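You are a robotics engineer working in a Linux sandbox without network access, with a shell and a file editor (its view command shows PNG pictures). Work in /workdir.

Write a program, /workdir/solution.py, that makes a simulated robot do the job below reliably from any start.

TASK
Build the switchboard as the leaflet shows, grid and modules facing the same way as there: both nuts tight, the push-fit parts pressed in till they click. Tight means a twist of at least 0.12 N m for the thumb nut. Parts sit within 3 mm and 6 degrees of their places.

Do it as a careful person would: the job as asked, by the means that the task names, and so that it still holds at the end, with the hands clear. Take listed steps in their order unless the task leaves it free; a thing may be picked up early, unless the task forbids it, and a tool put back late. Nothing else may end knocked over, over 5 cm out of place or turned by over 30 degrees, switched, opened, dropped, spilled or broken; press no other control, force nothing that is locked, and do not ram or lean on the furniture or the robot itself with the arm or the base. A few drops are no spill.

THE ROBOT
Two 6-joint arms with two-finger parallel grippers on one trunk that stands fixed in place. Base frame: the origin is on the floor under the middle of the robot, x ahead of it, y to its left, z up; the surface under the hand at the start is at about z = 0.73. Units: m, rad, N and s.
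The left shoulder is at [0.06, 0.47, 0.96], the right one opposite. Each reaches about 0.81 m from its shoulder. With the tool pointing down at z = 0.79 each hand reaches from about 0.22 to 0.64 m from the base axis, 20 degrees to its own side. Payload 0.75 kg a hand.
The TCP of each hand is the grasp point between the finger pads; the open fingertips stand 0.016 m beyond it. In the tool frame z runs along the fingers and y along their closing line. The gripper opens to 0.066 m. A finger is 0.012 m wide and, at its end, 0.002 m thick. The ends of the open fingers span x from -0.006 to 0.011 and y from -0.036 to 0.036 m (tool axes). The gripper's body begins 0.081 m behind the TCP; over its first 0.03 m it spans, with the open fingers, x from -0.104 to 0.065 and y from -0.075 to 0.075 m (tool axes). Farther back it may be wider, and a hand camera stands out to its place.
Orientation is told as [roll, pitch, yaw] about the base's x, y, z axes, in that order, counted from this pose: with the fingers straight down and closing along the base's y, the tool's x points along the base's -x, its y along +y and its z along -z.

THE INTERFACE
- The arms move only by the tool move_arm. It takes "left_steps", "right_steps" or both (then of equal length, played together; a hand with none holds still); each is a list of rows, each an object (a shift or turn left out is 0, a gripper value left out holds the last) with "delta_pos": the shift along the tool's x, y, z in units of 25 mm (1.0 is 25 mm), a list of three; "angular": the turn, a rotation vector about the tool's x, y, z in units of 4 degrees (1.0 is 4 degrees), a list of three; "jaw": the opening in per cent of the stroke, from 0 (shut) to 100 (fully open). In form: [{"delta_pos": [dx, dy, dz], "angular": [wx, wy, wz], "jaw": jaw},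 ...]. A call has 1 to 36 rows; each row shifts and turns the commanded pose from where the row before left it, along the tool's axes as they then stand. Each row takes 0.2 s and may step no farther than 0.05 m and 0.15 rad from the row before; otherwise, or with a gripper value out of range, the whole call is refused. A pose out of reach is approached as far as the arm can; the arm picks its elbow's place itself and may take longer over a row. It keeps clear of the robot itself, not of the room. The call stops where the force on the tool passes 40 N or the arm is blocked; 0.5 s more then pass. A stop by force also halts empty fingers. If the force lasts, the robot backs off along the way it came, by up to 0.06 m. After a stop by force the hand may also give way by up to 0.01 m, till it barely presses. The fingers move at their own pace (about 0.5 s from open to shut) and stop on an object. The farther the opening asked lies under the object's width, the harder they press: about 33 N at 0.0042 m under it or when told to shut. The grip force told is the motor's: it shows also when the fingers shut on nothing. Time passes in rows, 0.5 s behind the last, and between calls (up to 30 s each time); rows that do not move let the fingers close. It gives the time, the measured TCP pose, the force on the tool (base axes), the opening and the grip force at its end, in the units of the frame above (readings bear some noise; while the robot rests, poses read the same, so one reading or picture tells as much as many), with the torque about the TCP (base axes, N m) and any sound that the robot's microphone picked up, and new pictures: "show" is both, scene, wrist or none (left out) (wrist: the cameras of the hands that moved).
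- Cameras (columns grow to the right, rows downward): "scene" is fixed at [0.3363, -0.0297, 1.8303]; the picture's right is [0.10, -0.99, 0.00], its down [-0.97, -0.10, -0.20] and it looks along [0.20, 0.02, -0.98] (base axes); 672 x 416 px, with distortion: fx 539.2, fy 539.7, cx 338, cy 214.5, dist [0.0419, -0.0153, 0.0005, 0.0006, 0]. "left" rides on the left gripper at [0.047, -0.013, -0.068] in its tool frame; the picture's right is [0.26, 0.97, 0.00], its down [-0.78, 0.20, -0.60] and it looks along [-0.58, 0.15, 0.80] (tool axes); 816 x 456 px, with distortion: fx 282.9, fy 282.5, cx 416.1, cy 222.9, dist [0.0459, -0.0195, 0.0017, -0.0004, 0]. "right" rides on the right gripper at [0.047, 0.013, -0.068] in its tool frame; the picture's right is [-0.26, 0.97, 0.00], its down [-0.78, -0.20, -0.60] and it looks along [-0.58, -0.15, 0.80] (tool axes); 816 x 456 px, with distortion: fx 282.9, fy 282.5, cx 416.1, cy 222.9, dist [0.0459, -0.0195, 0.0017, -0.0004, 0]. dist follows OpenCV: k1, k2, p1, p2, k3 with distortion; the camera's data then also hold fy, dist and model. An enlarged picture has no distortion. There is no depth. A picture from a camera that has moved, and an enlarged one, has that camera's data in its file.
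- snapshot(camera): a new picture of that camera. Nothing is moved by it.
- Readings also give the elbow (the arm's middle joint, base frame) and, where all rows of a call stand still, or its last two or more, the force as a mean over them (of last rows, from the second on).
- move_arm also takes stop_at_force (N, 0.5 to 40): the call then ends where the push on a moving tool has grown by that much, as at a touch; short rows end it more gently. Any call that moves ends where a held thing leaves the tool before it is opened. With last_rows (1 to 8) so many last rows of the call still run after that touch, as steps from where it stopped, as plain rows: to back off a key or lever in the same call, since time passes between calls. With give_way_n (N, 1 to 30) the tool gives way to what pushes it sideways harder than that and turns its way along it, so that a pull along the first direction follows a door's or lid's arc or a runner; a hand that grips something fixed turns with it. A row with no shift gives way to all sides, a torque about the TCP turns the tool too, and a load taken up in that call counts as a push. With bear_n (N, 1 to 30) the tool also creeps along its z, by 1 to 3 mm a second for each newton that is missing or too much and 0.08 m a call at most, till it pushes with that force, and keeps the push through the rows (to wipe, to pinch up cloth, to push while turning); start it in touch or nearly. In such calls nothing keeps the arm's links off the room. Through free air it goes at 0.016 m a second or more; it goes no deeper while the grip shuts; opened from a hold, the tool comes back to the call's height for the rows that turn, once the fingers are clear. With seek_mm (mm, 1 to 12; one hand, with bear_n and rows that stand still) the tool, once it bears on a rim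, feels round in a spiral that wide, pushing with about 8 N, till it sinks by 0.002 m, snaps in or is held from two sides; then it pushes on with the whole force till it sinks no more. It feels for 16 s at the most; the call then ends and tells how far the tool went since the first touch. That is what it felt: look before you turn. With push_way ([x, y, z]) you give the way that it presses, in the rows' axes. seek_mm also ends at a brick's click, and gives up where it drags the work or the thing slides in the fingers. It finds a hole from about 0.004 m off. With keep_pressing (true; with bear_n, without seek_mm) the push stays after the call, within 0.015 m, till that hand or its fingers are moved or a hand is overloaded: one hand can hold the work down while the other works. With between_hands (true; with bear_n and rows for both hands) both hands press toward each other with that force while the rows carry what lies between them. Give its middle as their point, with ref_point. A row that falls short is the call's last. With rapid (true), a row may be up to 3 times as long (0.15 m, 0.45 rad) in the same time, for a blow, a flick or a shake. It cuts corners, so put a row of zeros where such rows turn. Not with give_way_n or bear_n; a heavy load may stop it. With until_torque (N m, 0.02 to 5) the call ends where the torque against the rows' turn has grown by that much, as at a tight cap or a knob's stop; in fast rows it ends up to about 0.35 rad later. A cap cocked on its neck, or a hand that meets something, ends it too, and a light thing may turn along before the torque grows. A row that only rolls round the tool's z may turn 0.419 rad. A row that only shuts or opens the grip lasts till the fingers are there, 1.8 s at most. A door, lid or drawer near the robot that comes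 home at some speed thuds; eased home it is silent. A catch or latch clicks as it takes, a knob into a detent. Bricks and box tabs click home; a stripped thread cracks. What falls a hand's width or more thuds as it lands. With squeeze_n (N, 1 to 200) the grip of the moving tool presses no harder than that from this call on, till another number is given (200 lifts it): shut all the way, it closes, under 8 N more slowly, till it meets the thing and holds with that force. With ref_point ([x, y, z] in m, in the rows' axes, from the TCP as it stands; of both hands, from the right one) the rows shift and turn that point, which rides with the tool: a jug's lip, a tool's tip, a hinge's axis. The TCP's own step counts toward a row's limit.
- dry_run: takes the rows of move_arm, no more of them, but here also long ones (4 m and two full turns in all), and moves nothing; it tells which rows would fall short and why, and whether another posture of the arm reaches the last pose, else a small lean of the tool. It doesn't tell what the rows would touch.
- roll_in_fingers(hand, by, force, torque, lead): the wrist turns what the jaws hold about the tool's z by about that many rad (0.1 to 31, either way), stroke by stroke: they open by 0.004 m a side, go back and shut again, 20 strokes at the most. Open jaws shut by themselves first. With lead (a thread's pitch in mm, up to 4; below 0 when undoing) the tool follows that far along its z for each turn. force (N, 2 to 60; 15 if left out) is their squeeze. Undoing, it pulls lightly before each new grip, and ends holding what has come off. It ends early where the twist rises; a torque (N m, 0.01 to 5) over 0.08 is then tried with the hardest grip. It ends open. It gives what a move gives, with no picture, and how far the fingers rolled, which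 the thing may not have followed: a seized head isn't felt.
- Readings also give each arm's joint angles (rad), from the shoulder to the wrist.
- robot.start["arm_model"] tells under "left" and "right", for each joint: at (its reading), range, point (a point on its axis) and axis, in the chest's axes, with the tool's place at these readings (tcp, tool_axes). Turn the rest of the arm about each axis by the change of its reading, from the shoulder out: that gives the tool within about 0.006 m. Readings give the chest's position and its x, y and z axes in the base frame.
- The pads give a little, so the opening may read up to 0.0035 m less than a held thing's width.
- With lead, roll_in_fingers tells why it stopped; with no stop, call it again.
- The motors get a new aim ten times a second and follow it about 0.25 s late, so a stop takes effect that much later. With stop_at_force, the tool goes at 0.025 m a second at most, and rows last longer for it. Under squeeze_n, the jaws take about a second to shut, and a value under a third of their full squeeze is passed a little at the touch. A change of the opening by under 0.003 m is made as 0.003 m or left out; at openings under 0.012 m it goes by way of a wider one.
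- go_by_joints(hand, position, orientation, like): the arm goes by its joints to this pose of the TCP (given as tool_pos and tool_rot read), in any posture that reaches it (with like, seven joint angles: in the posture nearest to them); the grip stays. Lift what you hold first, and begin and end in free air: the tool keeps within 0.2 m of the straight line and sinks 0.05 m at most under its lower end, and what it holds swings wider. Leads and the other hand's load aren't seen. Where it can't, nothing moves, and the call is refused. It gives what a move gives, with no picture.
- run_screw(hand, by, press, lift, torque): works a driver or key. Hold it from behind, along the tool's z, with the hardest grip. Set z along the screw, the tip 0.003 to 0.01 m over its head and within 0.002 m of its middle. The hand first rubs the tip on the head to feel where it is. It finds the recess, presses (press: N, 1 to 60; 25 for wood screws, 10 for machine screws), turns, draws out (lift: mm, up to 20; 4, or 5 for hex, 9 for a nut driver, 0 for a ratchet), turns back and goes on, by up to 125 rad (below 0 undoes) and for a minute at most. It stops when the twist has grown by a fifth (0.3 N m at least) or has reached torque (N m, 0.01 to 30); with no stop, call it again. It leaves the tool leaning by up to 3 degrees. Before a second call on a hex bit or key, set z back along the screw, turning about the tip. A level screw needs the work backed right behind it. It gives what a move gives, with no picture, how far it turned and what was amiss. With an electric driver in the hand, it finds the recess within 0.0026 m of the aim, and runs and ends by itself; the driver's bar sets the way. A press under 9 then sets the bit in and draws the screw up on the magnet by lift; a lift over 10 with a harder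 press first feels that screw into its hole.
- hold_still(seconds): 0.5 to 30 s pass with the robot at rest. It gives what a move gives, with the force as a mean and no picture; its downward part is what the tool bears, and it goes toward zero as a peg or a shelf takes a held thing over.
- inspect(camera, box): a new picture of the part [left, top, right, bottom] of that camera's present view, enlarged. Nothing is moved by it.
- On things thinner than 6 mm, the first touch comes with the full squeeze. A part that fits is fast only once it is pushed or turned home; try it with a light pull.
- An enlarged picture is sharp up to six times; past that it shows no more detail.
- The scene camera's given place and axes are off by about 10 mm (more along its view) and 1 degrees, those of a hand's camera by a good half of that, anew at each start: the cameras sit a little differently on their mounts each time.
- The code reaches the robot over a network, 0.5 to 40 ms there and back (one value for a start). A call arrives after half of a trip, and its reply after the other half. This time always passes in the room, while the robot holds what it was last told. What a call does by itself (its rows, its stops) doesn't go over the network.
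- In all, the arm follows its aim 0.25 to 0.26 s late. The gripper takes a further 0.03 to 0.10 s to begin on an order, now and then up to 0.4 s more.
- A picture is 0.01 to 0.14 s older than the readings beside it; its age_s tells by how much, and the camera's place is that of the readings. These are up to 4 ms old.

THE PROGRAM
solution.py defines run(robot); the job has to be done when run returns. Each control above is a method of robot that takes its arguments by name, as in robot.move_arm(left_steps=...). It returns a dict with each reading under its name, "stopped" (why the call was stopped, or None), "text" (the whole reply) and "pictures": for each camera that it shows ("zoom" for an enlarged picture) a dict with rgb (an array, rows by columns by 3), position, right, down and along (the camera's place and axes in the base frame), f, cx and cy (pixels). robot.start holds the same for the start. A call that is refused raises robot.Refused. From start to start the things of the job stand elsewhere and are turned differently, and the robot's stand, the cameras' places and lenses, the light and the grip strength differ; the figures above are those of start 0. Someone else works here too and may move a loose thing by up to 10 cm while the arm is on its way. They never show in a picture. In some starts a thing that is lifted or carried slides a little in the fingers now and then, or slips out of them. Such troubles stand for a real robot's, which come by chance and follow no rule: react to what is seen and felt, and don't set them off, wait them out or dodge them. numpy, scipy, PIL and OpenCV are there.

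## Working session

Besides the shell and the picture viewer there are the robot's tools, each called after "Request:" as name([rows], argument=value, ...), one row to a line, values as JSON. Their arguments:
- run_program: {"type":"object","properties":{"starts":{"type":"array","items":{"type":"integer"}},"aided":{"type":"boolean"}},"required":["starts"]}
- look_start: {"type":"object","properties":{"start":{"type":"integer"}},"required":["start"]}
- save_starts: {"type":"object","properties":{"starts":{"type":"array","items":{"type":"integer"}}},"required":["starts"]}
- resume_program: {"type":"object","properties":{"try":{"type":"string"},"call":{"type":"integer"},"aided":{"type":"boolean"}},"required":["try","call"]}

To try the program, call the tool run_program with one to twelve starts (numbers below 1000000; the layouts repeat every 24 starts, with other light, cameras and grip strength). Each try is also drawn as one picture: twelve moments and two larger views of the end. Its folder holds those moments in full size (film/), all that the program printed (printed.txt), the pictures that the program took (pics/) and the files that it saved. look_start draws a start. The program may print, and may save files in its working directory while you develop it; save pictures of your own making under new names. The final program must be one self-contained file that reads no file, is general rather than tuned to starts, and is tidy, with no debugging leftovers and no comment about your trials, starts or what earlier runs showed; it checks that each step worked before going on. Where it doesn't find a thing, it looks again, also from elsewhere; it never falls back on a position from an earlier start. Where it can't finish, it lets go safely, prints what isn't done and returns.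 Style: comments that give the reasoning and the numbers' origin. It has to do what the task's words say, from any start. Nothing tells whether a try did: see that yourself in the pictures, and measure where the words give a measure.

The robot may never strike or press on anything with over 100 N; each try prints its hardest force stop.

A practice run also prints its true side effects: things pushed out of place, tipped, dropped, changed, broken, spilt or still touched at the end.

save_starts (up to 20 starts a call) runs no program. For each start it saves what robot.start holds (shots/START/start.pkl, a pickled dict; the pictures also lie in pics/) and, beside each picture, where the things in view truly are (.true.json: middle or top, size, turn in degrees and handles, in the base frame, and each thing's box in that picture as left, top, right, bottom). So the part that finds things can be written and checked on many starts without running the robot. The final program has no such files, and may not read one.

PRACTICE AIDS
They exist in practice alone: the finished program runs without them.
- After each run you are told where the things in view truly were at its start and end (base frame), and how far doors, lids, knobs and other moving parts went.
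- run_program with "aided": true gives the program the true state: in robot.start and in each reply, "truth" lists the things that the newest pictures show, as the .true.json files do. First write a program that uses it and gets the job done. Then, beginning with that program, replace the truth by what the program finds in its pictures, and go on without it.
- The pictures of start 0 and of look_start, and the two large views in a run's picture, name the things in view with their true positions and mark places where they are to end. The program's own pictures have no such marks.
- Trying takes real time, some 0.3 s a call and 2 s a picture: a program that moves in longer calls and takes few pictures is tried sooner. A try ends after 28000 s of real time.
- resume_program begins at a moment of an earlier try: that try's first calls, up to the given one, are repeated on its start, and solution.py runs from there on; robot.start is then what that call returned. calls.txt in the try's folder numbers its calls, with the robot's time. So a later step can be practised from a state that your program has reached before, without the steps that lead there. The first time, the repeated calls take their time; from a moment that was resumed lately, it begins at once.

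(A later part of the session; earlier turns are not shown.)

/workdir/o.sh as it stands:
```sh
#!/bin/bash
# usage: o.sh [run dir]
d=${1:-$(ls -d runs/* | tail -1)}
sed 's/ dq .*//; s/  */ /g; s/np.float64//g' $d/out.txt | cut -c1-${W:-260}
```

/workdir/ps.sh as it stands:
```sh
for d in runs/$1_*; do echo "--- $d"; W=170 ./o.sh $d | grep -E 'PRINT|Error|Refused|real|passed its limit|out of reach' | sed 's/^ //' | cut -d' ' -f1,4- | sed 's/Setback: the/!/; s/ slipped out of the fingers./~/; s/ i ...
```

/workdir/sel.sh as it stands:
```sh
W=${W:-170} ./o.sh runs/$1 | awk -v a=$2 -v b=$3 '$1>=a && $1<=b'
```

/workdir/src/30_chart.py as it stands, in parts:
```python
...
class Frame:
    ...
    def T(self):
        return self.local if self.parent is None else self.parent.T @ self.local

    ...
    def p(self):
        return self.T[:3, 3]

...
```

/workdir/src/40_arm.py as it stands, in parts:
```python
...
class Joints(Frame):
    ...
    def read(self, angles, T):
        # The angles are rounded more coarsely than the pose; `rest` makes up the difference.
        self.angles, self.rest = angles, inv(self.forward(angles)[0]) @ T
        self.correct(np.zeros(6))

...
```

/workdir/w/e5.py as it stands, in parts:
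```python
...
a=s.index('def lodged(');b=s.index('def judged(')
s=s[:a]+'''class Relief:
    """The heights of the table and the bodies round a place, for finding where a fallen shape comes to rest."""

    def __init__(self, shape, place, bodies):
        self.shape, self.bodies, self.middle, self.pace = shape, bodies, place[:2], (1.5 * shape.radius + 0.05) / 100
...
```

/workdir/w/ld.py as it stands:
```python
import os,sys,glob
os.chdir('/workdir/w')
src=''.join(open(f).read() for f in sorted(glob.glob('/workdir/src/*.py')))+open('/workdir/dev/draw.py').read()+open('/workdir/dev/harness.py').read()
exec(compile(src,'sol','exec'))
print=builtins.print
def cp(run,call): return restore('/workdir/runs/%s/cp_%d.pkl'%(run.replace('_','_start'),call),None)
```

Request:
run_program(starts=[113,114,118,119,120,121,122,123,124,125], aided=true)

```text
start 113: the program ran to its end; ended at 1579 s after 1492 calls; force stops 0; side effects: none; picture: runs/046_start113/film.png
truly, at the start (base frame, m): switchboard case middle [0.644, -0.015, 0.755], turned -112.0 degrees; module grid middle [0.708, 0.269, 0.737], turned -80.0 degrees; red terminal bar middle [0.458, 0.054, 0.738], turned -95.0 degrees; black terminal bar middle [0.458, -0.026, 0.738], turned -101.0 degrees; thumb nut middle [0.462, -0.129, 0.735], turned -62.0 degrees; thumb nut middle [0.508, -0.218, 0.735], turned -59.0 degrees; pilot module middle [0.561, -0.259, 0.746], turned -92.0 degrees; switch module middle [0.542, 0.314, 0.747], turned -115.0 degrees; switch module middle [0.505, 0.254, 0.747], turned -74.0 degrees; fan regulator middle [0.563, -0.202, 0.749], turned -89.0 degrees; fuse module middle [0.533, -0.342, 0.746], turned -110.0 degrees; switch module middle [0.57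, 0.217, 0.747], turned -86.0 degrees; outlet module middle [0.408, 0.275, 0.745], turned -69.0 degrees; outlet module middle [0.477, 0.184, 0.745], turned -51.0 degrees; switch module middle [0.494, 0.121, 0.747], turned -91.0 degrees; regulator knob middle [0.477, -0.297, 0.737], turned -55.0 degrees
truly, at the end (base frame, m): switchboard case middle [0.356, 0.004, 0.755], turned -90.0 degrees; module grid middle [0.356, 0.005, 0.773], turned -90.0 degrees; thumb nut middle [0.356, -0.082, 0.775], turned -20.0 degrees; pilot module middle [0.391, 0.068, 0.774], turned -90.0 degrees; switch module middle [0.321, 0.068, 0.775], turned -90.0 degrees; switch module middle [0.321, -0.057, 0.775], turned -90.0 degrees; fan regulator middle [0.391, -0.021, 0.777], turned -90.0 degrees; fuse module middle [0.391, -0.057, 0.775], turned -90.0 degrees; switch module middle [0.391, 0.042, 0.775], turned -90.0 degrees; outlet module middle [0.321, -0.019, 0.773], turned -90.0 degrees; outlet module middle [0.321, 0.03, 0.773], turned -90.0 degrees; switch module middle [0.391, 0.016, 0.775], turned -90.0 degrees; regulator knob middle [0.391, -0.021, 0.795], turned -69.0 degrees; cover plate middle [0.356, 0.004, 0.777], turned -90.0 degrees
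left to do 0

start 114: the program ran to its end; ended at 1715 s after 1632 calls; force stops 0; side effects: none; picture: runs/046_start114/film.png
truly, at the start (base frame, m): switchboard case middle [0.633, -0.004, 0.755], turned -94.0 degrees; module grid middle [0.69, 0.259, 0.737], turned -95.0 degrees; red terminal bar middle [0.481, 0.04, 0.738], turned -71.0 degrees; black terminal bar middle [0.525, -0.092, 0.738], turned -92.0 degrees; thumb nut middle [0.566, -0.151, 0.735], turned -99.0 degrees; thumb nut middle [0.429, -0.171, 0.735], turned -75.0 degrees; pilot module middle [0.585, -0.253, 0.746], turned -79.0 degrees; switch module middle [0.548, 0.345, 0.747], turned -94.0 degrees; switch module middle [0.468, 0.271, 0.747], turned -63.0 degrees; fan regulator middle [0.437, -0.058, 0.749], turned -124.0 degrees; fuse module middle [0.496, -0.322, 0.746], turned -117.0 degrees; switch module middle [0.572, 0.21, 0.747], turned -80.0 degrees; outlet module middle [0.371, 0.176, 0.745], turned -75.0 degrees; outlet module middle [0.492, 0.167, 0.745], turned -59.0 degrees; switch module middle [0.5, 0.101, 0.747], turned -97.0 degrees; regulator knob middle [0.505, -0.175, 0.737], turned -116.0 degrees
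truly, at the end (base frame, m): switchboard case middle [0.35, -0.004, 0.755], turned -91.0 degrees; module grid middle [0.35, -0.003, 0.773], turned -91.0 degrees; thumb nut middle [0.349, -0.09, 0.775], turned -52.0 degrees; pilot module middle [0.386, 0.059, 0.774], turned -90.0 degrees; switch module middle [0.316, 0.06, 0.775], turned -90.0 degrees; switch module middle [0.386, 0.007, 0.775], turned -91.0 degrees; fan regulator middle [0.385, -0.029, 0.777], turned -90.0 degrees; fuse module middle [0.385, -0.066, 0.775], turned -91.0 degrees; switch module middle [0.315, -0.065, 0.775], turned -91.0 degrees; outlet module middle [0.315, -0.027, 0.773], turned -91.0 degrees; outlet module middle [0.316, 0.022, 0.773], turned -90.0 degrees; switch module middle [0.386, 0.033, 0.775], turned -90.0 degrees; regulator knob middle [0.439, -0.03, 0.737], turned -82.0 degrees; cover plate middle [0.35, -0.004, 0.777], turned -91.0 degrees
left to do 1

start 118: the program ran to its end; ended at 2189 s after 1999 calls; force stops 0; side effects: none; picture: runs/046_start118/film.png
truly, at the start (base frame, m): switchboard case middle [0.642, -0.02, 0.755], turned -99.0 degrees; module grid middle [0.692, 0.22, 0.737], turned -88.0 degrees; red terminal bar middle [0.482, 0.067, 0.738], turned -124.0 degrees; black terminal bar middle [0.45, -0.018, 0.738], turned -105.0 degrees; thumb nut middle [0.423, -0.114, 0.735], turned -64.0 degrees; thumb nut middle [0.467, -0.151, 0.735], turned -127.0 degrees; pilot module middle [0.561, -0.27, 0.746], turned -91.0 degrees; switch module middle [0.553, 0.33, 0.747], turned -63.0 degrees; switch module middle [0.479, 0.216, 0.747], turned -128.0 degrees; fan regulator middle [0.537, -0.178, 0.749], turned -93.0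 degrees; fuse module middle [0.539, -0.357, 0.746], turned -90.0 degrees; switch module middle [0.55, 0.201, 0.747], turned -80.0 degrees; outlet module middle [0.441, 0.299, 0.745], turned -82.0 degrees; outlet module middle [0.432, 0.149, 0.745], turned -112.0 degrees; switch module middle [0.547, 0.133, 0.747], turned -82.0 degrees; regulator knob middle [0.509, -0.267, 0.737], turned -89.0 degrees
truly, at the end (base frame, m): switchboard case middle [0.36, 0.0, 0.755], turned -91.0 degrees; module grid middle [0.361, 0.0, 0.773], turned -91.0 degrees; pilot module middle [0.397, 0.061, 0.774], turned -91.0 degrees; switch module middle [0.397, 0.036, 0.775], turned -92.0 degrees; switch module middle [0.396, 0.01, 0.775], turned -91.0 degrees; fan regulator middle [0.395, -0.027, 0.777], turned -91.0 degrees; fuse module middle [0.394, -0.064, 0.775], turned -91.0 degrees; switch module middle [0.327, 0.063, 0.775], turned -91.0 degrees; outlet module middle [0.326, 0.025, 0.773], turned -91.0 degrees; outlet module middle [0.325, -0.024, 0.773], turned -91.0 degrees; switch module middle [0.324, -0.062, 0.775], turned -92.0 degrees; regulator knob middle [0.395, -0.027, 0.795], turned -92.0 degrees; cover plate middle [0.36, 0.0, 0.777], turned -91.0 degrees
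left to do 0

start 119: the program ran to its end; ended at 1476 s after 1429 calls; force stops 0; side effects: none; picture: runs/046_start119/film.png
truly, at the start (base frame, m): switchboard case middle [0.636, -0.017, 0.755], turned -109.0 degrees; module grid middle [0.7, 0.25, 0.737], turned -88.0 degrees; red terminal bar middle [0.443, -0.022, 0.738], turned -119.0 degrees; black terminal bar middle [0.497, -0.041, 0.738], turned -91.0 degrees; thumb nut middle [0.481, -0.152, 0.735], turned -99.0 degrees; thumb nut middle [0.436, -0.102, 0.735], turned -115.0 degrees; pilot module middle [0.55, -0.257, 0.746], turned -83.0 degrees; switch module middle [0.491, 0.276, 0.747], turned -77.0 degrees; switch module middle [0.584, 0.271, 0.747], turned -89.0 degrees; fan regulator middle [0.57, -0.186, 0.749], turned -94.0 degrees; fuse module middle [0.566, -0.31, 0.746], turned -98.0 degrees; switch module middle [0.488, 0.224, 0.747], turned -98.0 degrees; outlet module middle [0.386, 0.234, 0.745], turned -117.0 degrees; outlet module middle [0.376, 0.147, 0.745], turned -106.0 degrees; switch module middle [0.458, 0.063, 0.747], turned -117.0 degrees; regulator knob middle [0.432, -0.256, 0.737], turned -97.0 degrees
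truly, at the end (base frame, m): switchboard case middle [0.349, 0.004, 0.755], turned -92.0 degrees; module grid middle [0.349, 0.005, 0.773], turned -92.0 degrees; thumb nut middle [0.346, -0.082, 0.775], turned -130.0 degrees; pilot module middle [0.386, 0.067, 0.774], turned -92.0 degrees; switch module middle [0.385, 0.041, 0.775], turned -92.0 degrees; switch module middle [0.312, -0.056, 0.775], turned -92.0 degrees; fan regulator middle [0.383, -0.022, 0.777], turned -92.0 degrees; fuse module middle [0.382, -0.058, 0.775], turned -92.0 degrees; switch module middle [0.316, 0.069, 0.775], turned -91.0 degrees; outlet module middle [0.313, -0.018, 0.773], turned -92.0 degrees; outlet module middle [0.315, 0.031, 0.773], turned -92.0 degrees; switch module middle [0.384, 0.015, 0.775], turned -91.0 degrees; regulator knob middle [0.383, -0.022, 0.795], turned -40.0 degrees; cover plate middle [0.349, 0.004, 0.777], turned -92.0 degrees
left to do 0

start 120: the program ran to its end; ended at 1395 s after 1276 calls; force stops 0; side effects: none; picture: runs/046_start120/film.png
truly, at the start (base frame, m): switchboard case middle [0.618, -0.027, 0.755], turned -86.0 degrees; module grid middle [0.72, 0.209, 0.737], turned -91.0 degrees; red terminal bar middle [0.62, 0.185, 0.738], turned -91.0 degrees; black terminal bar middle [0.507, -0.08, 0.738], turned -78.0 degrees; thumb nut middle [0.452, -0.103, 0.735], turned -54.0 degrees; thumb nut middle [0.414, -0.075, 0.735], turned -117.0 degrees; pilot module middle [0.586, -0.262, 0.746], turned -91.0 degrees; switch module middle [0.495, 0.268, 0.747], turned -85.0 degrees; switch module middle [0.601, 0.3, 0.747], turned -117.0 degrees; fan regulator middle [0.57, -0.196, 0.749], turned -95.0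 degrees; fuse module middle [0.576, -0.311, 0.746], turned -105.0 degrees; switch module middle [0.575, 0.25, 0.747], turned -89.0 degrees; outlet module middle [0.412, 0.257, 0.745], turned -94.0 degrees; outlet module middle [0.497, 0.189, 0.745], turned -114.0 degrees; switch module middle [0.496, 0.121, 0.747], turned -99.0 degrees; regulator knob middle [0.357, -0.144, 0.737], turned -107.0 degrees
truly, at the end (base frame, m): switchboard case middle [0.346, -0.03, 0.755], turned -92.0 degrees; module grid middle [0.346, -0.029, 0.773], turned -93.0 degrees; red terminal bar middle [0.374, -0.031, 0.748], turned -93.0 degrees; black terminal bar middle [0.318, -0.028, 0.748], turned -93.0 degrees; thumb nut middle [0.342, -0.116, 0.775], turned -56.0 degrees; thumb nut middle [0.291, -0.098, 0.747], turned 56.0 degrees; pilot module middle [0.586, -0.262, 0.746], turned -91.0 degrees; switch module middle [0.448, 0.159, 0.747], turned -29.0 degrees; switch module middle [0.567, 0.38, 0.747], turned -61.0 degrees; fan regulator middle [0.57, -0.196, 0.749], turned -95.0 degrees; fuse module middle [0.576, -0.311, 0.746], turned -105.0 degrees; switch module middle [0.447, 0.339, 0.747], turned -59.0 degrees; outlet module middle [0.412, 0.257, 0.745], turned -94.0 degrees; outlet module middle [0.288, 0.22, 0.745], turned -89.0 degrees; switch module middle [0.368, 0.179, 0.747], turned -92.0 degrees; regulator knob middle [0.278, -0.145, 0.737], turned -107.0 degrees
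left to do 12

start 121: the program ran to its end; ended at 1533 s after 1451 calls; force stops 0; side effects: none; picture: runs/046_start121/film.png
truly, at the start (base frame, m): switchboard case middle [0.62, -0.018, 0.755], turned -80.0 degrees; module grid middle [0.709, 0.222, 0.737], turned -87.0 degrees; red terminal bar middle [0.455, 0.025, 0.738], turned -93.0 degrees; black terminal bar middle [0.48, -0.054, 0.738], turned -89.0 degrees; thumb nut middle [0.402, -0.033, 0.735], turned -102.0 degrees; thumb nut middle [0.571, -0.285, 0.735], turned -65.0 degrees; pilot module middle [0.442, -0.166, 0.746], turned -102.0 degrees; switch module middle [0.473, 0.18, 0.747], turned -92.0 degrees; switch module middle [0.522, 0.299, 0.747], turned -61.0 degrees; fan regulator middle [0.553, -0.189, 0.749], turned -92.0 degrees; fuse module middle [0.507, -0.307, 0.746], turned -97.0 degrees; switch module middle [0.576, 0.216, 0.747], turned -112.0 degrees; outlet module middle [0.399, 0.182, 0.745], turned -125.0 degrees; outlet module middle [0.444, 0.106, 0.745], turned -83.0 degrees; switch module middle [0.557, 0.13, 0.747], turned -93.0 degrees; regulator knob middle [0.481, -0.254, 0.737], turned -81.0 degrees
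truly, at the end (base frame, m): switchboard case middle [0.348, -0.007, 0.755], turned -89.0 degrees; module grid middle [0.349, -0.006, 0.773], turned -89.0 degrees; thumb nut middle [0.35, -0.093, 0.775], turned -161.0 degrees; pilot module middle [0.383, 0.057, 0.774], turned -89.0 degrees; switch module middle [0.383, 0.031, 0.775], turned -89.0 degrees; switch module middle [0.313, 0.056, 0.775], turned -89.0 degrees; fan regulator middle [0.384, -0.031, 0.777], turned -89.0 degrees; fuse module middle [0.385, -0.068, 0.775], turned -89.0 degrees; switch module middle [0.315, -0.069, 0.775], turned -90.0 degrees; outlet module middle [0.314, -0.031, 0.773], turned -89.0 degrees; outlet module middle [0.313, 0.018, 0.773], turned -89.0 degrees; switch module middle [0.384, 0.006, 0.775], turned -89.0 degrees; regulator knob middle [0.384, -0.031, 0.795], turned -49.0 degrees; cover plate middle [0.348, -0.007, 0.777], turned -89.0 degrees
left to do 0

start 122: the program ran to its end; ended at 1885 s after 1796 calls; force stops 0; side effects: none; picture: runs/046_start122/film.png
truly, at the start (base frame, m): switchboard case middle [0.652, -0.022, 0.755], turned -79.0 degrees; module grid middle [0.702, 0.277, 0.737], turned -90.0 degrees; red terminal bar middle [0.505, 0.12, 0.738], turned -89.0 degrees; black terminal bar middle [0.524, -0.116, 0.738], turned -94.0 degrees; thumb nut middle [0.407, -0.042, 0.735], turned -87.0 degrees; thumb nut middle [0.373, -0.073, 0.735], turned -108.0 degrees; pilot module middle [0.59, -0.268, 0.746], turned -81.0 degrees; switch module middle [0.47, 0.214, 0.747], turned -128.0 degrees; switch module middle [0.566, 0.27, 0.747], turned -78.0 degrees; fan regulator middle [0.539, -0.195, 0.749], turned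 -78.0 degrees; fuse module middle [0.503, -0.33, 0.746], turned -97.0 degrees; switch module middle [0.591, 0.212, 0.747], turned -89.0 degrees; outlet module middle [0.4, 0.187, 0.745], turned -61.0 degrees; outlet module middle [0.434, 0.096, 0.745], turned -71.0 degrees; switch module middle [0.592, 0.134, 0.747], turned -119.0 degrees; regulator knob middle [0.45, -0.189, 0.737], turned -116.0 degrees
truly, at the end (base frame, m): switchboard case middle [0.352, -0.011, 0.755], turned -91.0 degrees; module grid middle [0.352, -0.01, 0.773], turned -91.0 degrees; pilot module middle [0.387, 0.052, 0.774], turned -90.0 degrees; switch module middle [0.317, 0.053, 0.775], turned -91.0 degrees; switch module middle [0.387, 0.027, 0.775], turned -91.0 degrees; fan regulator middle [0.386, -0.036, 0.777], turned -90.0 degrees; fuse module middle [0.386, -0.073, 0.775], turned -90.0 degrees; switch module middle [0.387, 0.001, 0.775], turned -91.0 degrees; outlet module middle [0.316, -0.034, 0.773], turned -91.0 degrees; outlet module middle [0.317, 0.015, 0.773], turned -91.0 degrees; switch module middle [0.316, -0.072, 0.775], turned -91.0 degrees; regulator knob middle [0.386, -0.036, 0.795], turned -1.0 degrees; cover plate middle [0.352, -0.011, 0.777], turned -91.0 degrees
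left to do 0

start 123: the program ran to its end; ended at 1582 s after 1492 calls; force stops 0; side effects: none; picture: runs/046_start123/film.png
truly, at the start (base frame, m): switchboard case middle [0.602, 0.011, 0.755], turned -94.0 degrees; module grid middle [0.702, 0.242, 0.737], turned -93.0 degrees; red terminal bar middle [0.442, 0.054, 0.738], turned -82.0 degrees; black terminal bar middle [0.48, -0.051, 0.738], turned -65.0 degrees; thumb nut middle [0.442, -0.157, 0.735], turned -62.0 degrees; thumb nut middle [0.585, -0.287, 0.735], turned -114.0 degrees; pilot module middle [0.566, -0.233, 0.746], turned -96.0 degrees; switch module middle [0.566, 0.329, 0.747], turned -80.0 degrees; switch module middle [0.485, 0.216, 0.747], turned -67.0 degrees; fan regulator middle [0.575, -0.175, 0.749], turned -78.0 degrees; fuse module middle [0.522, -0.331, 0.746], turned -92.0 degrees; switch module middle [0.569, 0.258, 0.747], turned -109.0 degrees; outlet module middle [0.458, 0.294, 0.745], turned -83.0 degrees; outlet module middle [0.377, 0.131, 0.745], turned -125.0 degrees; switch module middle [0.556, 0.164, 0.747], turned -77.0 degrees; regulator knob middle [0.402, -0.179, 0.737], turned -97.0 degrees
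truly, at the end (base frame, m): switchboard case middle [0.351, 0.006, 0.755], turned -91.0 degrees; module grid middle [0.351, 0.007, 0.773], turned -91.0 degrees; pilot module middle [0.387, 0.069, 0.774], turned -91.0 degrees; switch module middle [0.386, 0.017, 0.775], turned -92.0 degrees; switch module middle [0.387, 0.043, 0.775], turned -91.0 degrees; fan regulator middle [0.386, -0.019, 0.777], turned -91.0 degrees; fuse module middle [0.385, -0.056, 0.775], turned -91.0 degrees; switch module middle [0.317, 0.07, 0.775], turned -91.0 degrees; outlet module middle [0.316, -0.017, 0.773], turned -92.0 degrees; outlet module middle [0.317, 0.032, 0.773], turned -91.0 degrees; switch module middle [0.315, -0.055, 0.775], turned -91.0 degrees; regulator knob middle [0.386, -0.019, 0.795], turned -131.0 degrees; cover plate middle [0.351, 0.006, 0.777], turned -91.0 degrees
left to do 0

start 124: the program ran to its end; ended at 1821 s after 1742 calls; force stops 0; side effects: none; picture: runs/046_start124/film.png
truly, at the start (base frame, m): switchboard case middle [0.625, -0.007, 0.755], turned -97.0 degrees; module grid middle [0.703, 0.224, 0.737], turned -92.0 degrees; red terminal bar middle [0.471, 0.031, 0.738], turned -67.0 degrees; black terminal bar middle [0.489, -0.053, 0.738], turned -108.0 degrees; thumb nut middle [0.412, -0.045, 0.735], turned -93.0 degrees; thumb nut middle [0.46, -0.162, 0.735], turned -67.0 degrees; pilot module middle [0.588, -0.263, 0.746], turned -98.0 degrees; switch module middle [0.568, 0.352, 0.747], turned -105.0 degrees; switch module middle [0.499, 0.223, 0.747], turned -64.0 degrees; fan regulator middle [0.554, -0.182, 0.749], turned -81.0 degrees; fuse module middle [0.544, -0.316, 0.746], turned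 -111.0 degrees; switch module middle [0.567, 0.2, 0.747], turned -116.0 degrees; outlet module middle [0.479, 0.298, 0.745], turned -121.0 degrees; outlet module middle [0.493, 0.138, 0.745], turned -78.0 degrees; switch module middle [0.559, 0.133, 0.747], turned -98.0 degrees; regulator knob middle [0.389, -0.241, 0.737], turned -82.0 degrees
truly, at the end (base frame, m): switchboard case middle [0.345, 0.013, 0.755], turned -88.0 degrees; module grid middle [0.345, 0.014, 0.773], turned -88.0 degrees; pilot module middle [0.378, 0.078, 0.774], turned -88.0 degrees; switch module middle [0.312, -0.05, 0.775], turned -88.0 degrees; switch module middle [0.38, 0.026, 0.775], turned -88.0 degrees; fan regulator middle [0.381, -0.011, 0.777], turned -88.0 degrees; fuse module middle [0.382, -0.047, 0.775], turned -88.0 degrees; switch module middle [0.379, 0.052, 0.775], turned -88.0 degrees; outlet module middle [0.311, -0.012, 0.773], turned -88.0 degrees; outlet module middle [0.309, 0.037, 0.773], turned -88.0 degrees; switch module middle [0.308, 0.075, 0.775], turned -88.0 degrees; regulator knob middle [0.381, -0.011, 0.795], turned 153.0 degrees; cover plate middle [0.345, 0.013, 0.777], turned -88.0 degrees
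left to do 0

start 125: the program ran to its end; ended at 1565 s after 1480 calls; force stops 0; side effects: none; picture: runs/046_start125/film.png
truly, at the start (base frame, m): switchboard case middle [0.636, -0.023, 0.755], turned -78.0 degrees; module grid middle [0.696, 0.213, 0.737], turned -94.0 degrees; red terminal bar middle [0.478, 0.041, 0.738], turned -129.0 degrees; black terminal bar middle [0.467, -0.039, 0.738], turned -65.0 degrees; thumb nut middle [0.434, -0.122, 0.735], turned -120.0 degrees; thumb nut middle [0.429, -0.159, 0.735], turned -66.0 degrees; pilot module middle [0.549, -0.255, 0.746], turned -95.0 degrees; switch module middle [0.615, 0.354, 0.747], turned -100.0 degrees; switch module middle [0.55, 0.257, 0.747], turned -67.0 degrees; fan regulator middle [0.544, -0.202, 0.749], turned -84.0 degrees; fuse module middle [0.546, -0.3, 0.746], turned -89.0 degrees; switch module middle [0.486, 0.111, 0.747], turned -79.0 degrees; outlet module middle [0.474, 0.301, 0.745], turned -56.0 degrees; outlet module middle [0.398, 0.19, 0.745], turned -102.0 degrees; switch module middle [0.551, 0.163, 0.747], turned -67.0 degrees; regulator knob middle [0.493, -0.284, 0.737], turned -107.0 degrees
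truly, at the end (base frame, m): switchboard case middle [0.347, -0.009, 0.755], turned -89.0 degrees; module grid middle [0.347, -0.008, 0.773], turned -89.0 degrees; pilot module middle [0.381, 0.056, 0.774], turned -89.0 degrees; switch module middle [0.313, -0.071, 0.775], turned -89.0 degrees; switch module middle [0.311, 0.054, 0.775], turned -89.0 degrees; fan regulator middle [0.382, -0.033, 0.777], turned -89.0 degrees; fuse module middle [0.383, -0.069, 0.775], turned -89.0 degrees; switch module middle [0.382, 0.004, 0.775], turned -89.0 degrees; outlet module middle [0.311, 0.016, 0.773], turned -89.0 degrees; outlet module middle [0.312, -0.033, 0.773], turned -89.0 degrees; switch module middle [0.381, 0.03, 0.775], turned -89.0 degrees; regulator knob middle [0.382, -0.033, 0.795], turned 19.0 degrees; cover plate middle [0.347, -0.009, 0.777], turned -89.0 degrees
left to do 0
```

```bash
cd /workdir && ./ps.sh 046
```

```text
--- runs/046_start113
|159 ! black bar?|934 DROP switch [2. 2.] -3|1263 DROP cover [8. 1.] -4|1295 DROP cover [-6. -5.] 0|1398 DROP knob [-16. -13.] -3|1492 left to do 0|1492 1484 s, cpu 202 s
--- runs/046_start114
|224 DROP red bar [-2. -0.] 0|250 ! red bar?|363 DROP black bar [0. 2.] 0|591 DROP grid [11. -6.] 1|1457 DROP cover [ 2. -0.] 1|1492 DROP cover [-0. -1.] 0|1590 DROP knob [10. 0.] -1|1605 ! knob cannot be gripped where it lies.++++++++|1632 left to do 1|1632 1545 s, cpu 260 s
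--- runs/046_start118
|137 ! red bar?|228 DROP red bar [-6. 7.] 2|810 DROP grid [-1. 2.] 0|1456 DROP switch [4. 5.] 3|1797 DROP cover [1. 7.] -1|1831 DROP cover [-1. 3.] 1|1926 DROP knob [ 4. 12.] 0|1999 left to do 0|1999 1882 s, cpu 303 s
--- runs/046_start119
|1310 DROP cover [0. 1.] -1|1342 DROP cover [-0. -0.] 0|1429 left to do 0|1429 1284 s, cpu 125 s
--- runs/046_start120
|59 ! knob?|534 DROP nut [-5. 2.] -4|564 ! fingers did not close on the nut.|593 ! nut cannot be gripped where it lies.++++|704 ! fingers did not close on the nut.|715 ! nut?+|996 ! fingers did not close on the nut.|1005 ! nut cannot be gripped where it lies.|1042 ! fingers did not close on the nut.|1055 ! nut?|1101 ! nut is not to be seen.++++|1276 left to do 12|1276 1265 s, cpu 245 s
--- runs/046_start121
|648 DROP nut [10. 1.] -1|1275 DROP cover [1. 0.] 0|1305 DROP cover [0. 1.] 0|1451 left to do 0|1451 1411 s, cpu 173 s
--- runs/046_start122
|459 DROP nut [-14. -9.] 1|1299 DROP cover [1. 0.] 2|1331 DROP cover [-4. -4.] -3|1438 DROP knob [ 3. -8.] -4|1796 left to do 0|1796 1649 s, cpu 198 s
--- runs/046_start123
|427 DROP grid [28. 5.] 2|979 DROP switch [-1. -2.] 2|1307 DROP cover [ 0. -0.] 1|1340 DROP cover [ 2. -2.] 0|1441 ! right arm cannot go there.|1492 left to do 0|1492 1371 s, cpu 170 s
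--- runs/046_start124
|227 DROP red bar [-2. 1.] 0|964 DROP outlet [-22. 11.] 4|1092 DROP regulator [-0. -0.] -1|1537 DROP cover [1. 0.] 0|1605 ! knob is not in the fingers as it should be.|1630 DROP knob [ 2. -2.] 1|1742 left to do 0|1742 1491 s, cpu 165 s
--- runs/046_start125
|746 DROP outlet [ 15. -15.] 1|946 DROP switch [-1. 1.] 0|1290 DROP cover [-1. 0.] 1|1349 DROP knob [ 3. -3.] -2|1480 left to do 0|1480 1313 s, cpu 133 s
```

```bash
cd /workdir && ./sel.sh 046_start114 1590 1612 | grep -E 'tumbled.*TRUE \[\(|adopt|##|PRINT' | cut -c1-150 | head -14; echo; ./sel.sh 046_start120 534 1110 | grep -E 'tumbled.*TRUE \[\(|adopt|## (pick|set_d|exam|ins|tigh)|PRINT' | cut -c1-130 | awk '/tumbled/{if(p)next;p=1;print;next}{p=0;print}' | head -70; echo; ./sel.sh 046_start123 1425 1443 | cut -c1-170 | tail -8
```

```text
1590 1672.8 PRINT DROP knob [10. 0.] -1
1590 1672.8 PRINT Setback: the knob slipped out of the fingers.
1590 1672.8 ## free_hands
1592 1675.3 ## survey
1596 1679.3 tumbled 30 knob [442. -30. 727.] 86 55 [436. -29. 737.] tilt 0 TRUE [([0.439, -0.03, 0.737], 0)] 2s
1600 1679.3 tumbled 34 knob [393. -28. 767.] 27 41 [391. -8. 800.] tilt 83 TRUE [([0.439, -0.03, 0.737], 0)] 2s
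1601 1679.3 adopt knob [436. -29. 737.] up [-0. -0. 1.]
1601 1679.3 ## search ['knob'] still lost []
1602 1679.3 ## examine knob@(436,-29)
1604 1689.4 adopt knob [436. -29. 737.] up [-0. 0. 1.]
1605 1689.4 PRINT Setback: the knob cannot be gripped where it lies.
1605 1689.4 ## free_hands
1607 1698.5 ## survey
1611 1702.2 PRINT Setback: the knob cannot be gripped where it lies.

 534 489.4 PRINT DROP nut [-5. 2.] -4
 534 489.4 PRINT Setback: the nut slipped out of the fingers.
 543 495.3 tumbled 1 nut [302. -81. 740.] 32 59 [302. -68. 750.] tilt 41 TRUE [([0.296, -0.08, 0.747], 90)] 2s
 549 495.3 adopt nut [299. -74. 748.] up [ 1. 0. -0.]
 553 495.3 ## examine nut@(293,-73)
 555 504.8 adopt nut [300. -64. 772.] up [ 1. -0. 0.]
 556 504.8 ## pick nut@(294,-63) right c5.1 lean52 w14
 564 517.7 PRINT Setback: the fingers did not close on the nut.
 580 523.8 tumbled 8 nut [330. -86. 740.] 39 60 [327. -63. 778.] tilt 90 TRUE [([0.296, -0.086, 0.747], 90)] 2s
 586 523.8 adopt nut [400. -69. 749.] up [ 0.96 -0.04 -0.28]
 590 523.8 ## examine nut@(399,-75)
 592 539.6 adopt nut [399. -71. 754.] up [ 0.96 -0.04 -0.28]
 593 539.6 PRINT Setback: the nut cannot be gripped where it lies.
 603 553.2 tumbled 16 nut [330. -86. 740.] 40 40 [327. -63. 778.] tilt 90 TRUE [([0.296, -0.086, 0.747], 90)] 2s
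 607 553.2 adopt nut [376. 3. 765.] up [ 1. 0.01 -0.07]
 611 553.2 ## examine nut@(381,3)
 613 565.7 adopt nut [321. 4. 757.] up [ 1. -0. 0.]
 614 565.7 PRINT Setback: the nut cannot be gripped where it lies.
 627 578.3 adopt nut [376. 3. 764.] up [ 1. -0. 0.]
 631 578.3 ## examine nut@(370,3)
 633 590.0 adopt nut [322. 3. 760.] up [ 1. -0. -0.]
 634 590.0 PRINT Setback: the nut cannot be gripped where it lies.
 648 601.9 adopt nut [376. 3. 765.] up [ 1. 0.02 -0.07]
 652 601.9 ## examine nut@(381,3)
 654 613.3 adopt nut [374. 3. 764.] up [ 1. 0.02 -0.07]
 655 613.3 PRINT Setback: the nut cannot be gripped where it lies.
 668 626.0 adopt nut [377. 3. 764.] up [ 1. -0. -0.09]
 672 626.0 ## examine nut@(381,3)
 674 639.3 adopt nut [379. 3. 764.] up [ 1. 0. -0.]
 675 639.3 PRINT Setback: the nut cannot be gripped where it lies.
 688 650.6 adopt nut [376. 3. 765.] up [ 1. 0.01 -0.07]
 692 650.6 ## examine nut@(381,3)
 694 662.4 adopt nut [376. 3. 765.] up [ 1. 0.01 -0.07]
 695 662.4 ## pick nut@(381,3) left c4.7 lean98 w14
 704 681.0 PRINT Setback: the fingers did not close on the nut.
 713 687.3 ## pick nut@(382,3) left c4.7 lean98 w14
 715 692.3 PRINT Setback: the nut is not where it was.
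 734 698.9 ## examine nut@(382,3)
 760 757.8 ## pick nut@(348,-158) right c0.1 lean0 w15
 769 768.8 ## insert right nut@(348,-157)
 798 797.5 ## tighten nut@(352,-102)
 947 969.2 tumbled 57 nut [ 354. -102. 781.] 61 54 [349. -99. 789.] tilt 89 TRUE [([0.35, -0.103, 0.775], 0)] 2s
 953 969.2 adopt nut [377. -1. 765.] up [ 1. 0.02 -0.1 ]
 957 969.2 ## examine nut@(382,0)
 959 982.1 adopt nut [377. -1. 764.] up [ 1. 0.02 -0.1 ]
 960 982.1 ## pick nut@(381,0) left c4.2 lean98 w14
 965 997.4 PRINT Setback: the nut is not where it was.
 974 1004.8 tumbled 64 nut [ 354. -102. 781.] 59 56 [349. -99. 788.] tilt 89 TRUE [([0.35, -0.103, 0.775], 0)] 2s
 980 1004.8 adopt nut [377. -1. 764.] up [ 1. 0.02 -0.1 ]
 984 1004.8 ## examine nut@(382,0)
 986 1017.9 adopt nut [376. -1. 764.] up [ 1. 0.02 -0.1 ]
 987 1017.9 ## pick nut@(381,0) left c4.2 lean98 w14
 996 1036.6 PRINT Setback: the fingers did not close on the nut.
1005 1043.0 PRINT Setback: the nut cannot be gripped where it lies.
1017 1043.0 adopt nut [377. -3. 765.] up [ 1. 0.01 -0.08]
1021 1043.0 ## examine nut@(382,-2)
1023 1052.6 adopt nut [381. -5. 767.] up [ 1. 0.01 -0.08]
1024 1052.6 ## pick nut@(386,-5) left c4.4 lean98 w14
1042 1076.4 PRINT Setback: the fingers did not close on the nut.
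1051 1083.0 ## pick nut@(381,-10) right c4.4 lean98 w14
1055 1089.5 PRINT Setback: the nut is not where it was.
1069 1095.9 tumbled 83 nut [ 348. -136. 741.] 70 45 [ 344. -112. 786.] tilt 0 TRUE [([0.342, -0.116, 0.775], 0)] 1s
1074 1095.9 ## examine nut@(375,-17)
1101 1158.9 PRINT Setback: the nut is not to be seen.

1439 1524.9 look [-0.2 -0.1 -0. 0. -0. 0. ] cov:69 out:94 out:66 reg:97 swi:96 swi:99 fus:92 kno:25 HELD [ 5.4 2.2 13.6 8.8 -14.5 -27.7]
1439 1524.9 look [-0. -0. 0. 0. -0. -0.] cov:71 out:94 out:69 reg:97 swi:96 swi:97 fus:92 kno:89 HELD [ 0.9 0.1 18.1 1.5 -28.8 -28.7]
1439 1524.9 REL knob [ 6.5 0.4 7.5 13.6 8.9 120.6]
1441 1527.2 PRINT Setback: the right arm cannot go there.
1441 1527.2 ## free_hands
1442 1528.7 r 5 tip [355.9 -68. 117.9] err [-0.7 0.8 9. 0.8 -0. 0. ] F [-3.3 -3.9 0.9] Tz 0.04 gap 23.2
1442 1528.7 ## set_down right knob@(356,-66) [ 350. -160. 730.]
1443 1536.0 r 17 tip [ 349.6 -161.6 19.2] err [ 1.1 -1.6 0.9 0.1 0.5 -0.2] F [-1.4 -1.5 0.8] Tz 0.04 gap 23.2
```

```bash
cd /workdir && ./sel.sh 046_start122 1438 1796 | grep -E 'tumbled.*TRUE \[\(|adopt|## (pick|set_d|ins|tigh)|PRINT' | cut -c1-130 | awk '/tumbled/{if(p)next;p=1;sub(/.*TRUE/,"   TRUE");print;next}/adopt/{a=$0;next}{if(a)print a;a="";p=0;print}' | head -70
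```

```text
1438 1461.7 PRINT DROP knob [ 3. -8.] -4
1438 1461.7 PRINT Setback: the knob slipped out of the fingers.
   TRUE [([0.413, -0.064, 0.795], 178)] 2s
1447 1474.9 adopt knob [412. -61. 795.] up [ 0. 0. -1.]
1448 1474.9 ## pick knob@(411,-61) left c4.0 lean142 w23
1464 1497.2 ## set_down left knob@(412,-63) [407. 214. 742.]
   TRUE [([0.421, 0.213, 0.742], 93)] 0s
1483 1519.1 adopt knob [416. 213. 742.] up [ 1. -0. 0.]
1484 1519.1 ## pick knob@(419,218) left c5.0 lean38 w23
1493 1535.3 ## set_down left knob@(419,216) [450. 180. 730.]
   TRUE [([0.453, 0.18, 0.737], 180)] 0s
1528 1573.6 adopt knob [450. 181. 737.] up [ 0. -0. -1.]
1529 1573.6 ## pick knob@(449,180) left c3.9 lean142 w23
1542 1592.2 ## set_down left knob@(449,181) [407. 234. 742.]
   TRUE [([0.411, 0.239, 0.742], 93)] 0s
1561 1613.7 adopt knob [407. 238. 742.] up [ 1. -0. 0.]
1562 1613.7 ## pick knob@(410,244) left c4.4 lean38 w23
1574 1632.5 ## set_down left knob@(408,242) [390. 200. 730.]
   TRUE [([0.396, 0.199, 0.737], 180)] 0s
1609 1669.4 adopt knob [392. 199. 737.] up [ 0. -0. -1.]
1610 1669.4 ## pick knob@(392,199) left c4.0 lean142 w23
1625 1688.0 ## set_down left knob@(390,200) [367. 234. 742.]
   TRUE [([0.375, 0.236, 0.742], 93)] 0s
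1644 1709.5 adopt knob [372. 237. 742.] up [1. 0. 0.]
1645 1709.5 ## pick knob@(376,242) left c5.2 lean38 w23
1660 1730.0 ## set_down left knob@(373,238) [330. 220. 730.]
   TRUE [([0.333, 0.22, 0.737], 180)] 0s
1695 1767.5 adopt knob [330. 220. 737.] up [ 0. -0. -1.]
1696 1767.5 ## pick knob@(330,220) left c4.9 lean128 w23
1708 1780.7 ## set_down left knob@(328,219) [364. 197. 742.]
   TRUE [([0.374, 0.195, 0.742], 93)] 0s
1725 1804.4 adopt knob [371. 195. 742.] up [ 1. -0. 0.]
1726 1804.4 ## pick knob@(365,191) left c4.8 lean52 w23
1741 1823.6 ## set_down left knob@(364,194) [350. 240. 730.]
   TRUE [([0.354, 0.238, 0.737], 0)] 0s
1756 1844.9 adopt knob [351. 238. 737.] up [-0. -0. 1.]
1757 1844.9 ## pick knob@(351,238) left c1.4 lean12 w24
1775 1861.8 ## insert left knob@(349,239)
1796 1884.7 PRINT left to do 0
```

```bash
cd /workdir && export OMP_NUM_THREADS=1 && cat > w/t.py <<'E'
exec(open('/workdir/w/ld.py').read())
for c in 1484,1562,1645,1726:
    J=cp('046_122',c);p=next(p for p in J.parts if p.kind=='knob');print(c,'laid',p.laid,'adopted',p.T[:3,2],round(p.score,2))
E
python w/t.py; ./sel.sh 046_start122 1464 1484 | grep -vE ' (r|l) +[0-9]+ tip|land' | cut -c1-150; python - <<'E'
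import cv2,numpy as np
ims=[cv2.resize(cv2.imread('/workdir/runs/046_start122/v%04d.jpg'%a)[40:240,300:560],None,fx=1.5,fy=1.5) for a in (1483,1561,1644,1725)]
cv2.imwrite('/workdir/w/a.png',np.hstack(ims))
E
```

```text
1484 laid [0.5  0.87 0.  ] adopted [-0.52 -0.85  0.08] 0.55
1562 laid [0.5  0.87 0.  ] adopted [-0.54 -0.83  0.1 ] 0.63
1645 laid [0.5  0.87 0.  ] adopted [-0.6 -0.8  0. ] 0.43
1726 laid [0.87 0.5  0.  ] adopted [ 0.88  0.48 -0.01] 0.61
1464 1497.2 look [ 0.1 0.3 -0.3 -0. 0. -0. ] cas:85 cov:71 out:97 reg:92 swi:93 swi:92 swi:91 pil:88 fus:98 kno:71 HELD [ 8. -0.1 11. -178.8 37.4 -90.
1464 1497.2 ## set_down left knob@(412,-63) [407. 214. 742.]
1466 1503.2 look [-0. -0. -0. 0. -0. 0.] kno:86 HELD [ 7.9 -0. 11.4 -178.7 37. -90.7]
1469 1505.9 move_arm {'squeeze_n': 200} | None | 
1471 1507.5 look [0. 0. 0. 0. 0. 0.] 
1471 1507.5 ## survey
1474 1512.8 look [ 0. -0. 0. 0. 0. 0.] cov:50 out:95 out:96 reg:93 swi:97 swi:97 swi:97 swi:97 pil:93 fus:92
1475 1512.8 tumbled 23 knob [419. 218. 727.] 40 81 [417. 215. 742.] tilt 89 TRUE [([0.421, 0.213, 0.742], 93)] 0s
1476 1512.8 tumbled 24 knob [322. 564. 727.] 0 0 TRUE [] 0s
1477 1512.8 tumbled 25 knob [ 452. -188. 727.] 0 0 TRUE [] 0s
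1478 1512.8 tumbled 26 knob [298. 557. 727.] 0 0 TRUE [] 0s
1479 1512.8 tumbled 27 knob [816. -56. 744.] 35 12 [828. -54. 742.] tilt 89 TRUE [] 0s
1480 1512.8 tumbled 28 knob [816. -40. 744.] 41 7 [834. -43. 742.] tilt 89 TRUE [] 0s
1480 1512.8 adopt knob [417. 215. 742.] up [ 1. -0. 0.]
1480 1512.8 ## search ['knob'] still lost []
1481 1512.8 look [ 0. 0. 0. -0. 0. -0.] cov:48 out:96 out:97 reg:93 swi:98 swi:97 swi:97 swi:97 pil:93 fus:93 kno:48
1481 1512.8 ## examine knob@(420,219)
1483 1519.1 look [ 0.8 0.6 -0.3 -0. -0. 0.2] cas:64 cov:74 out:94 out:93 reg:79 swi:90 swi:94 swi:93 pil:77 fus:93
1483 1519.1 adopt knob [416. 213. 742.] up [ 1. -0. 0.]
1483 1519.1 look [ 0. 0.2 0. -0. -0. 0. ] cas:68 cov:75 out:94 out:93 reg:80 swi:90 swi:96 swi:94 pil:76 fus:94 kno:54
1484 1519.1 AUDIT []
1484 1519.1 ===== advance 15 knob
1484 1519.1 ## pick knob@(419,218) left c5.0 lean38 w23
```

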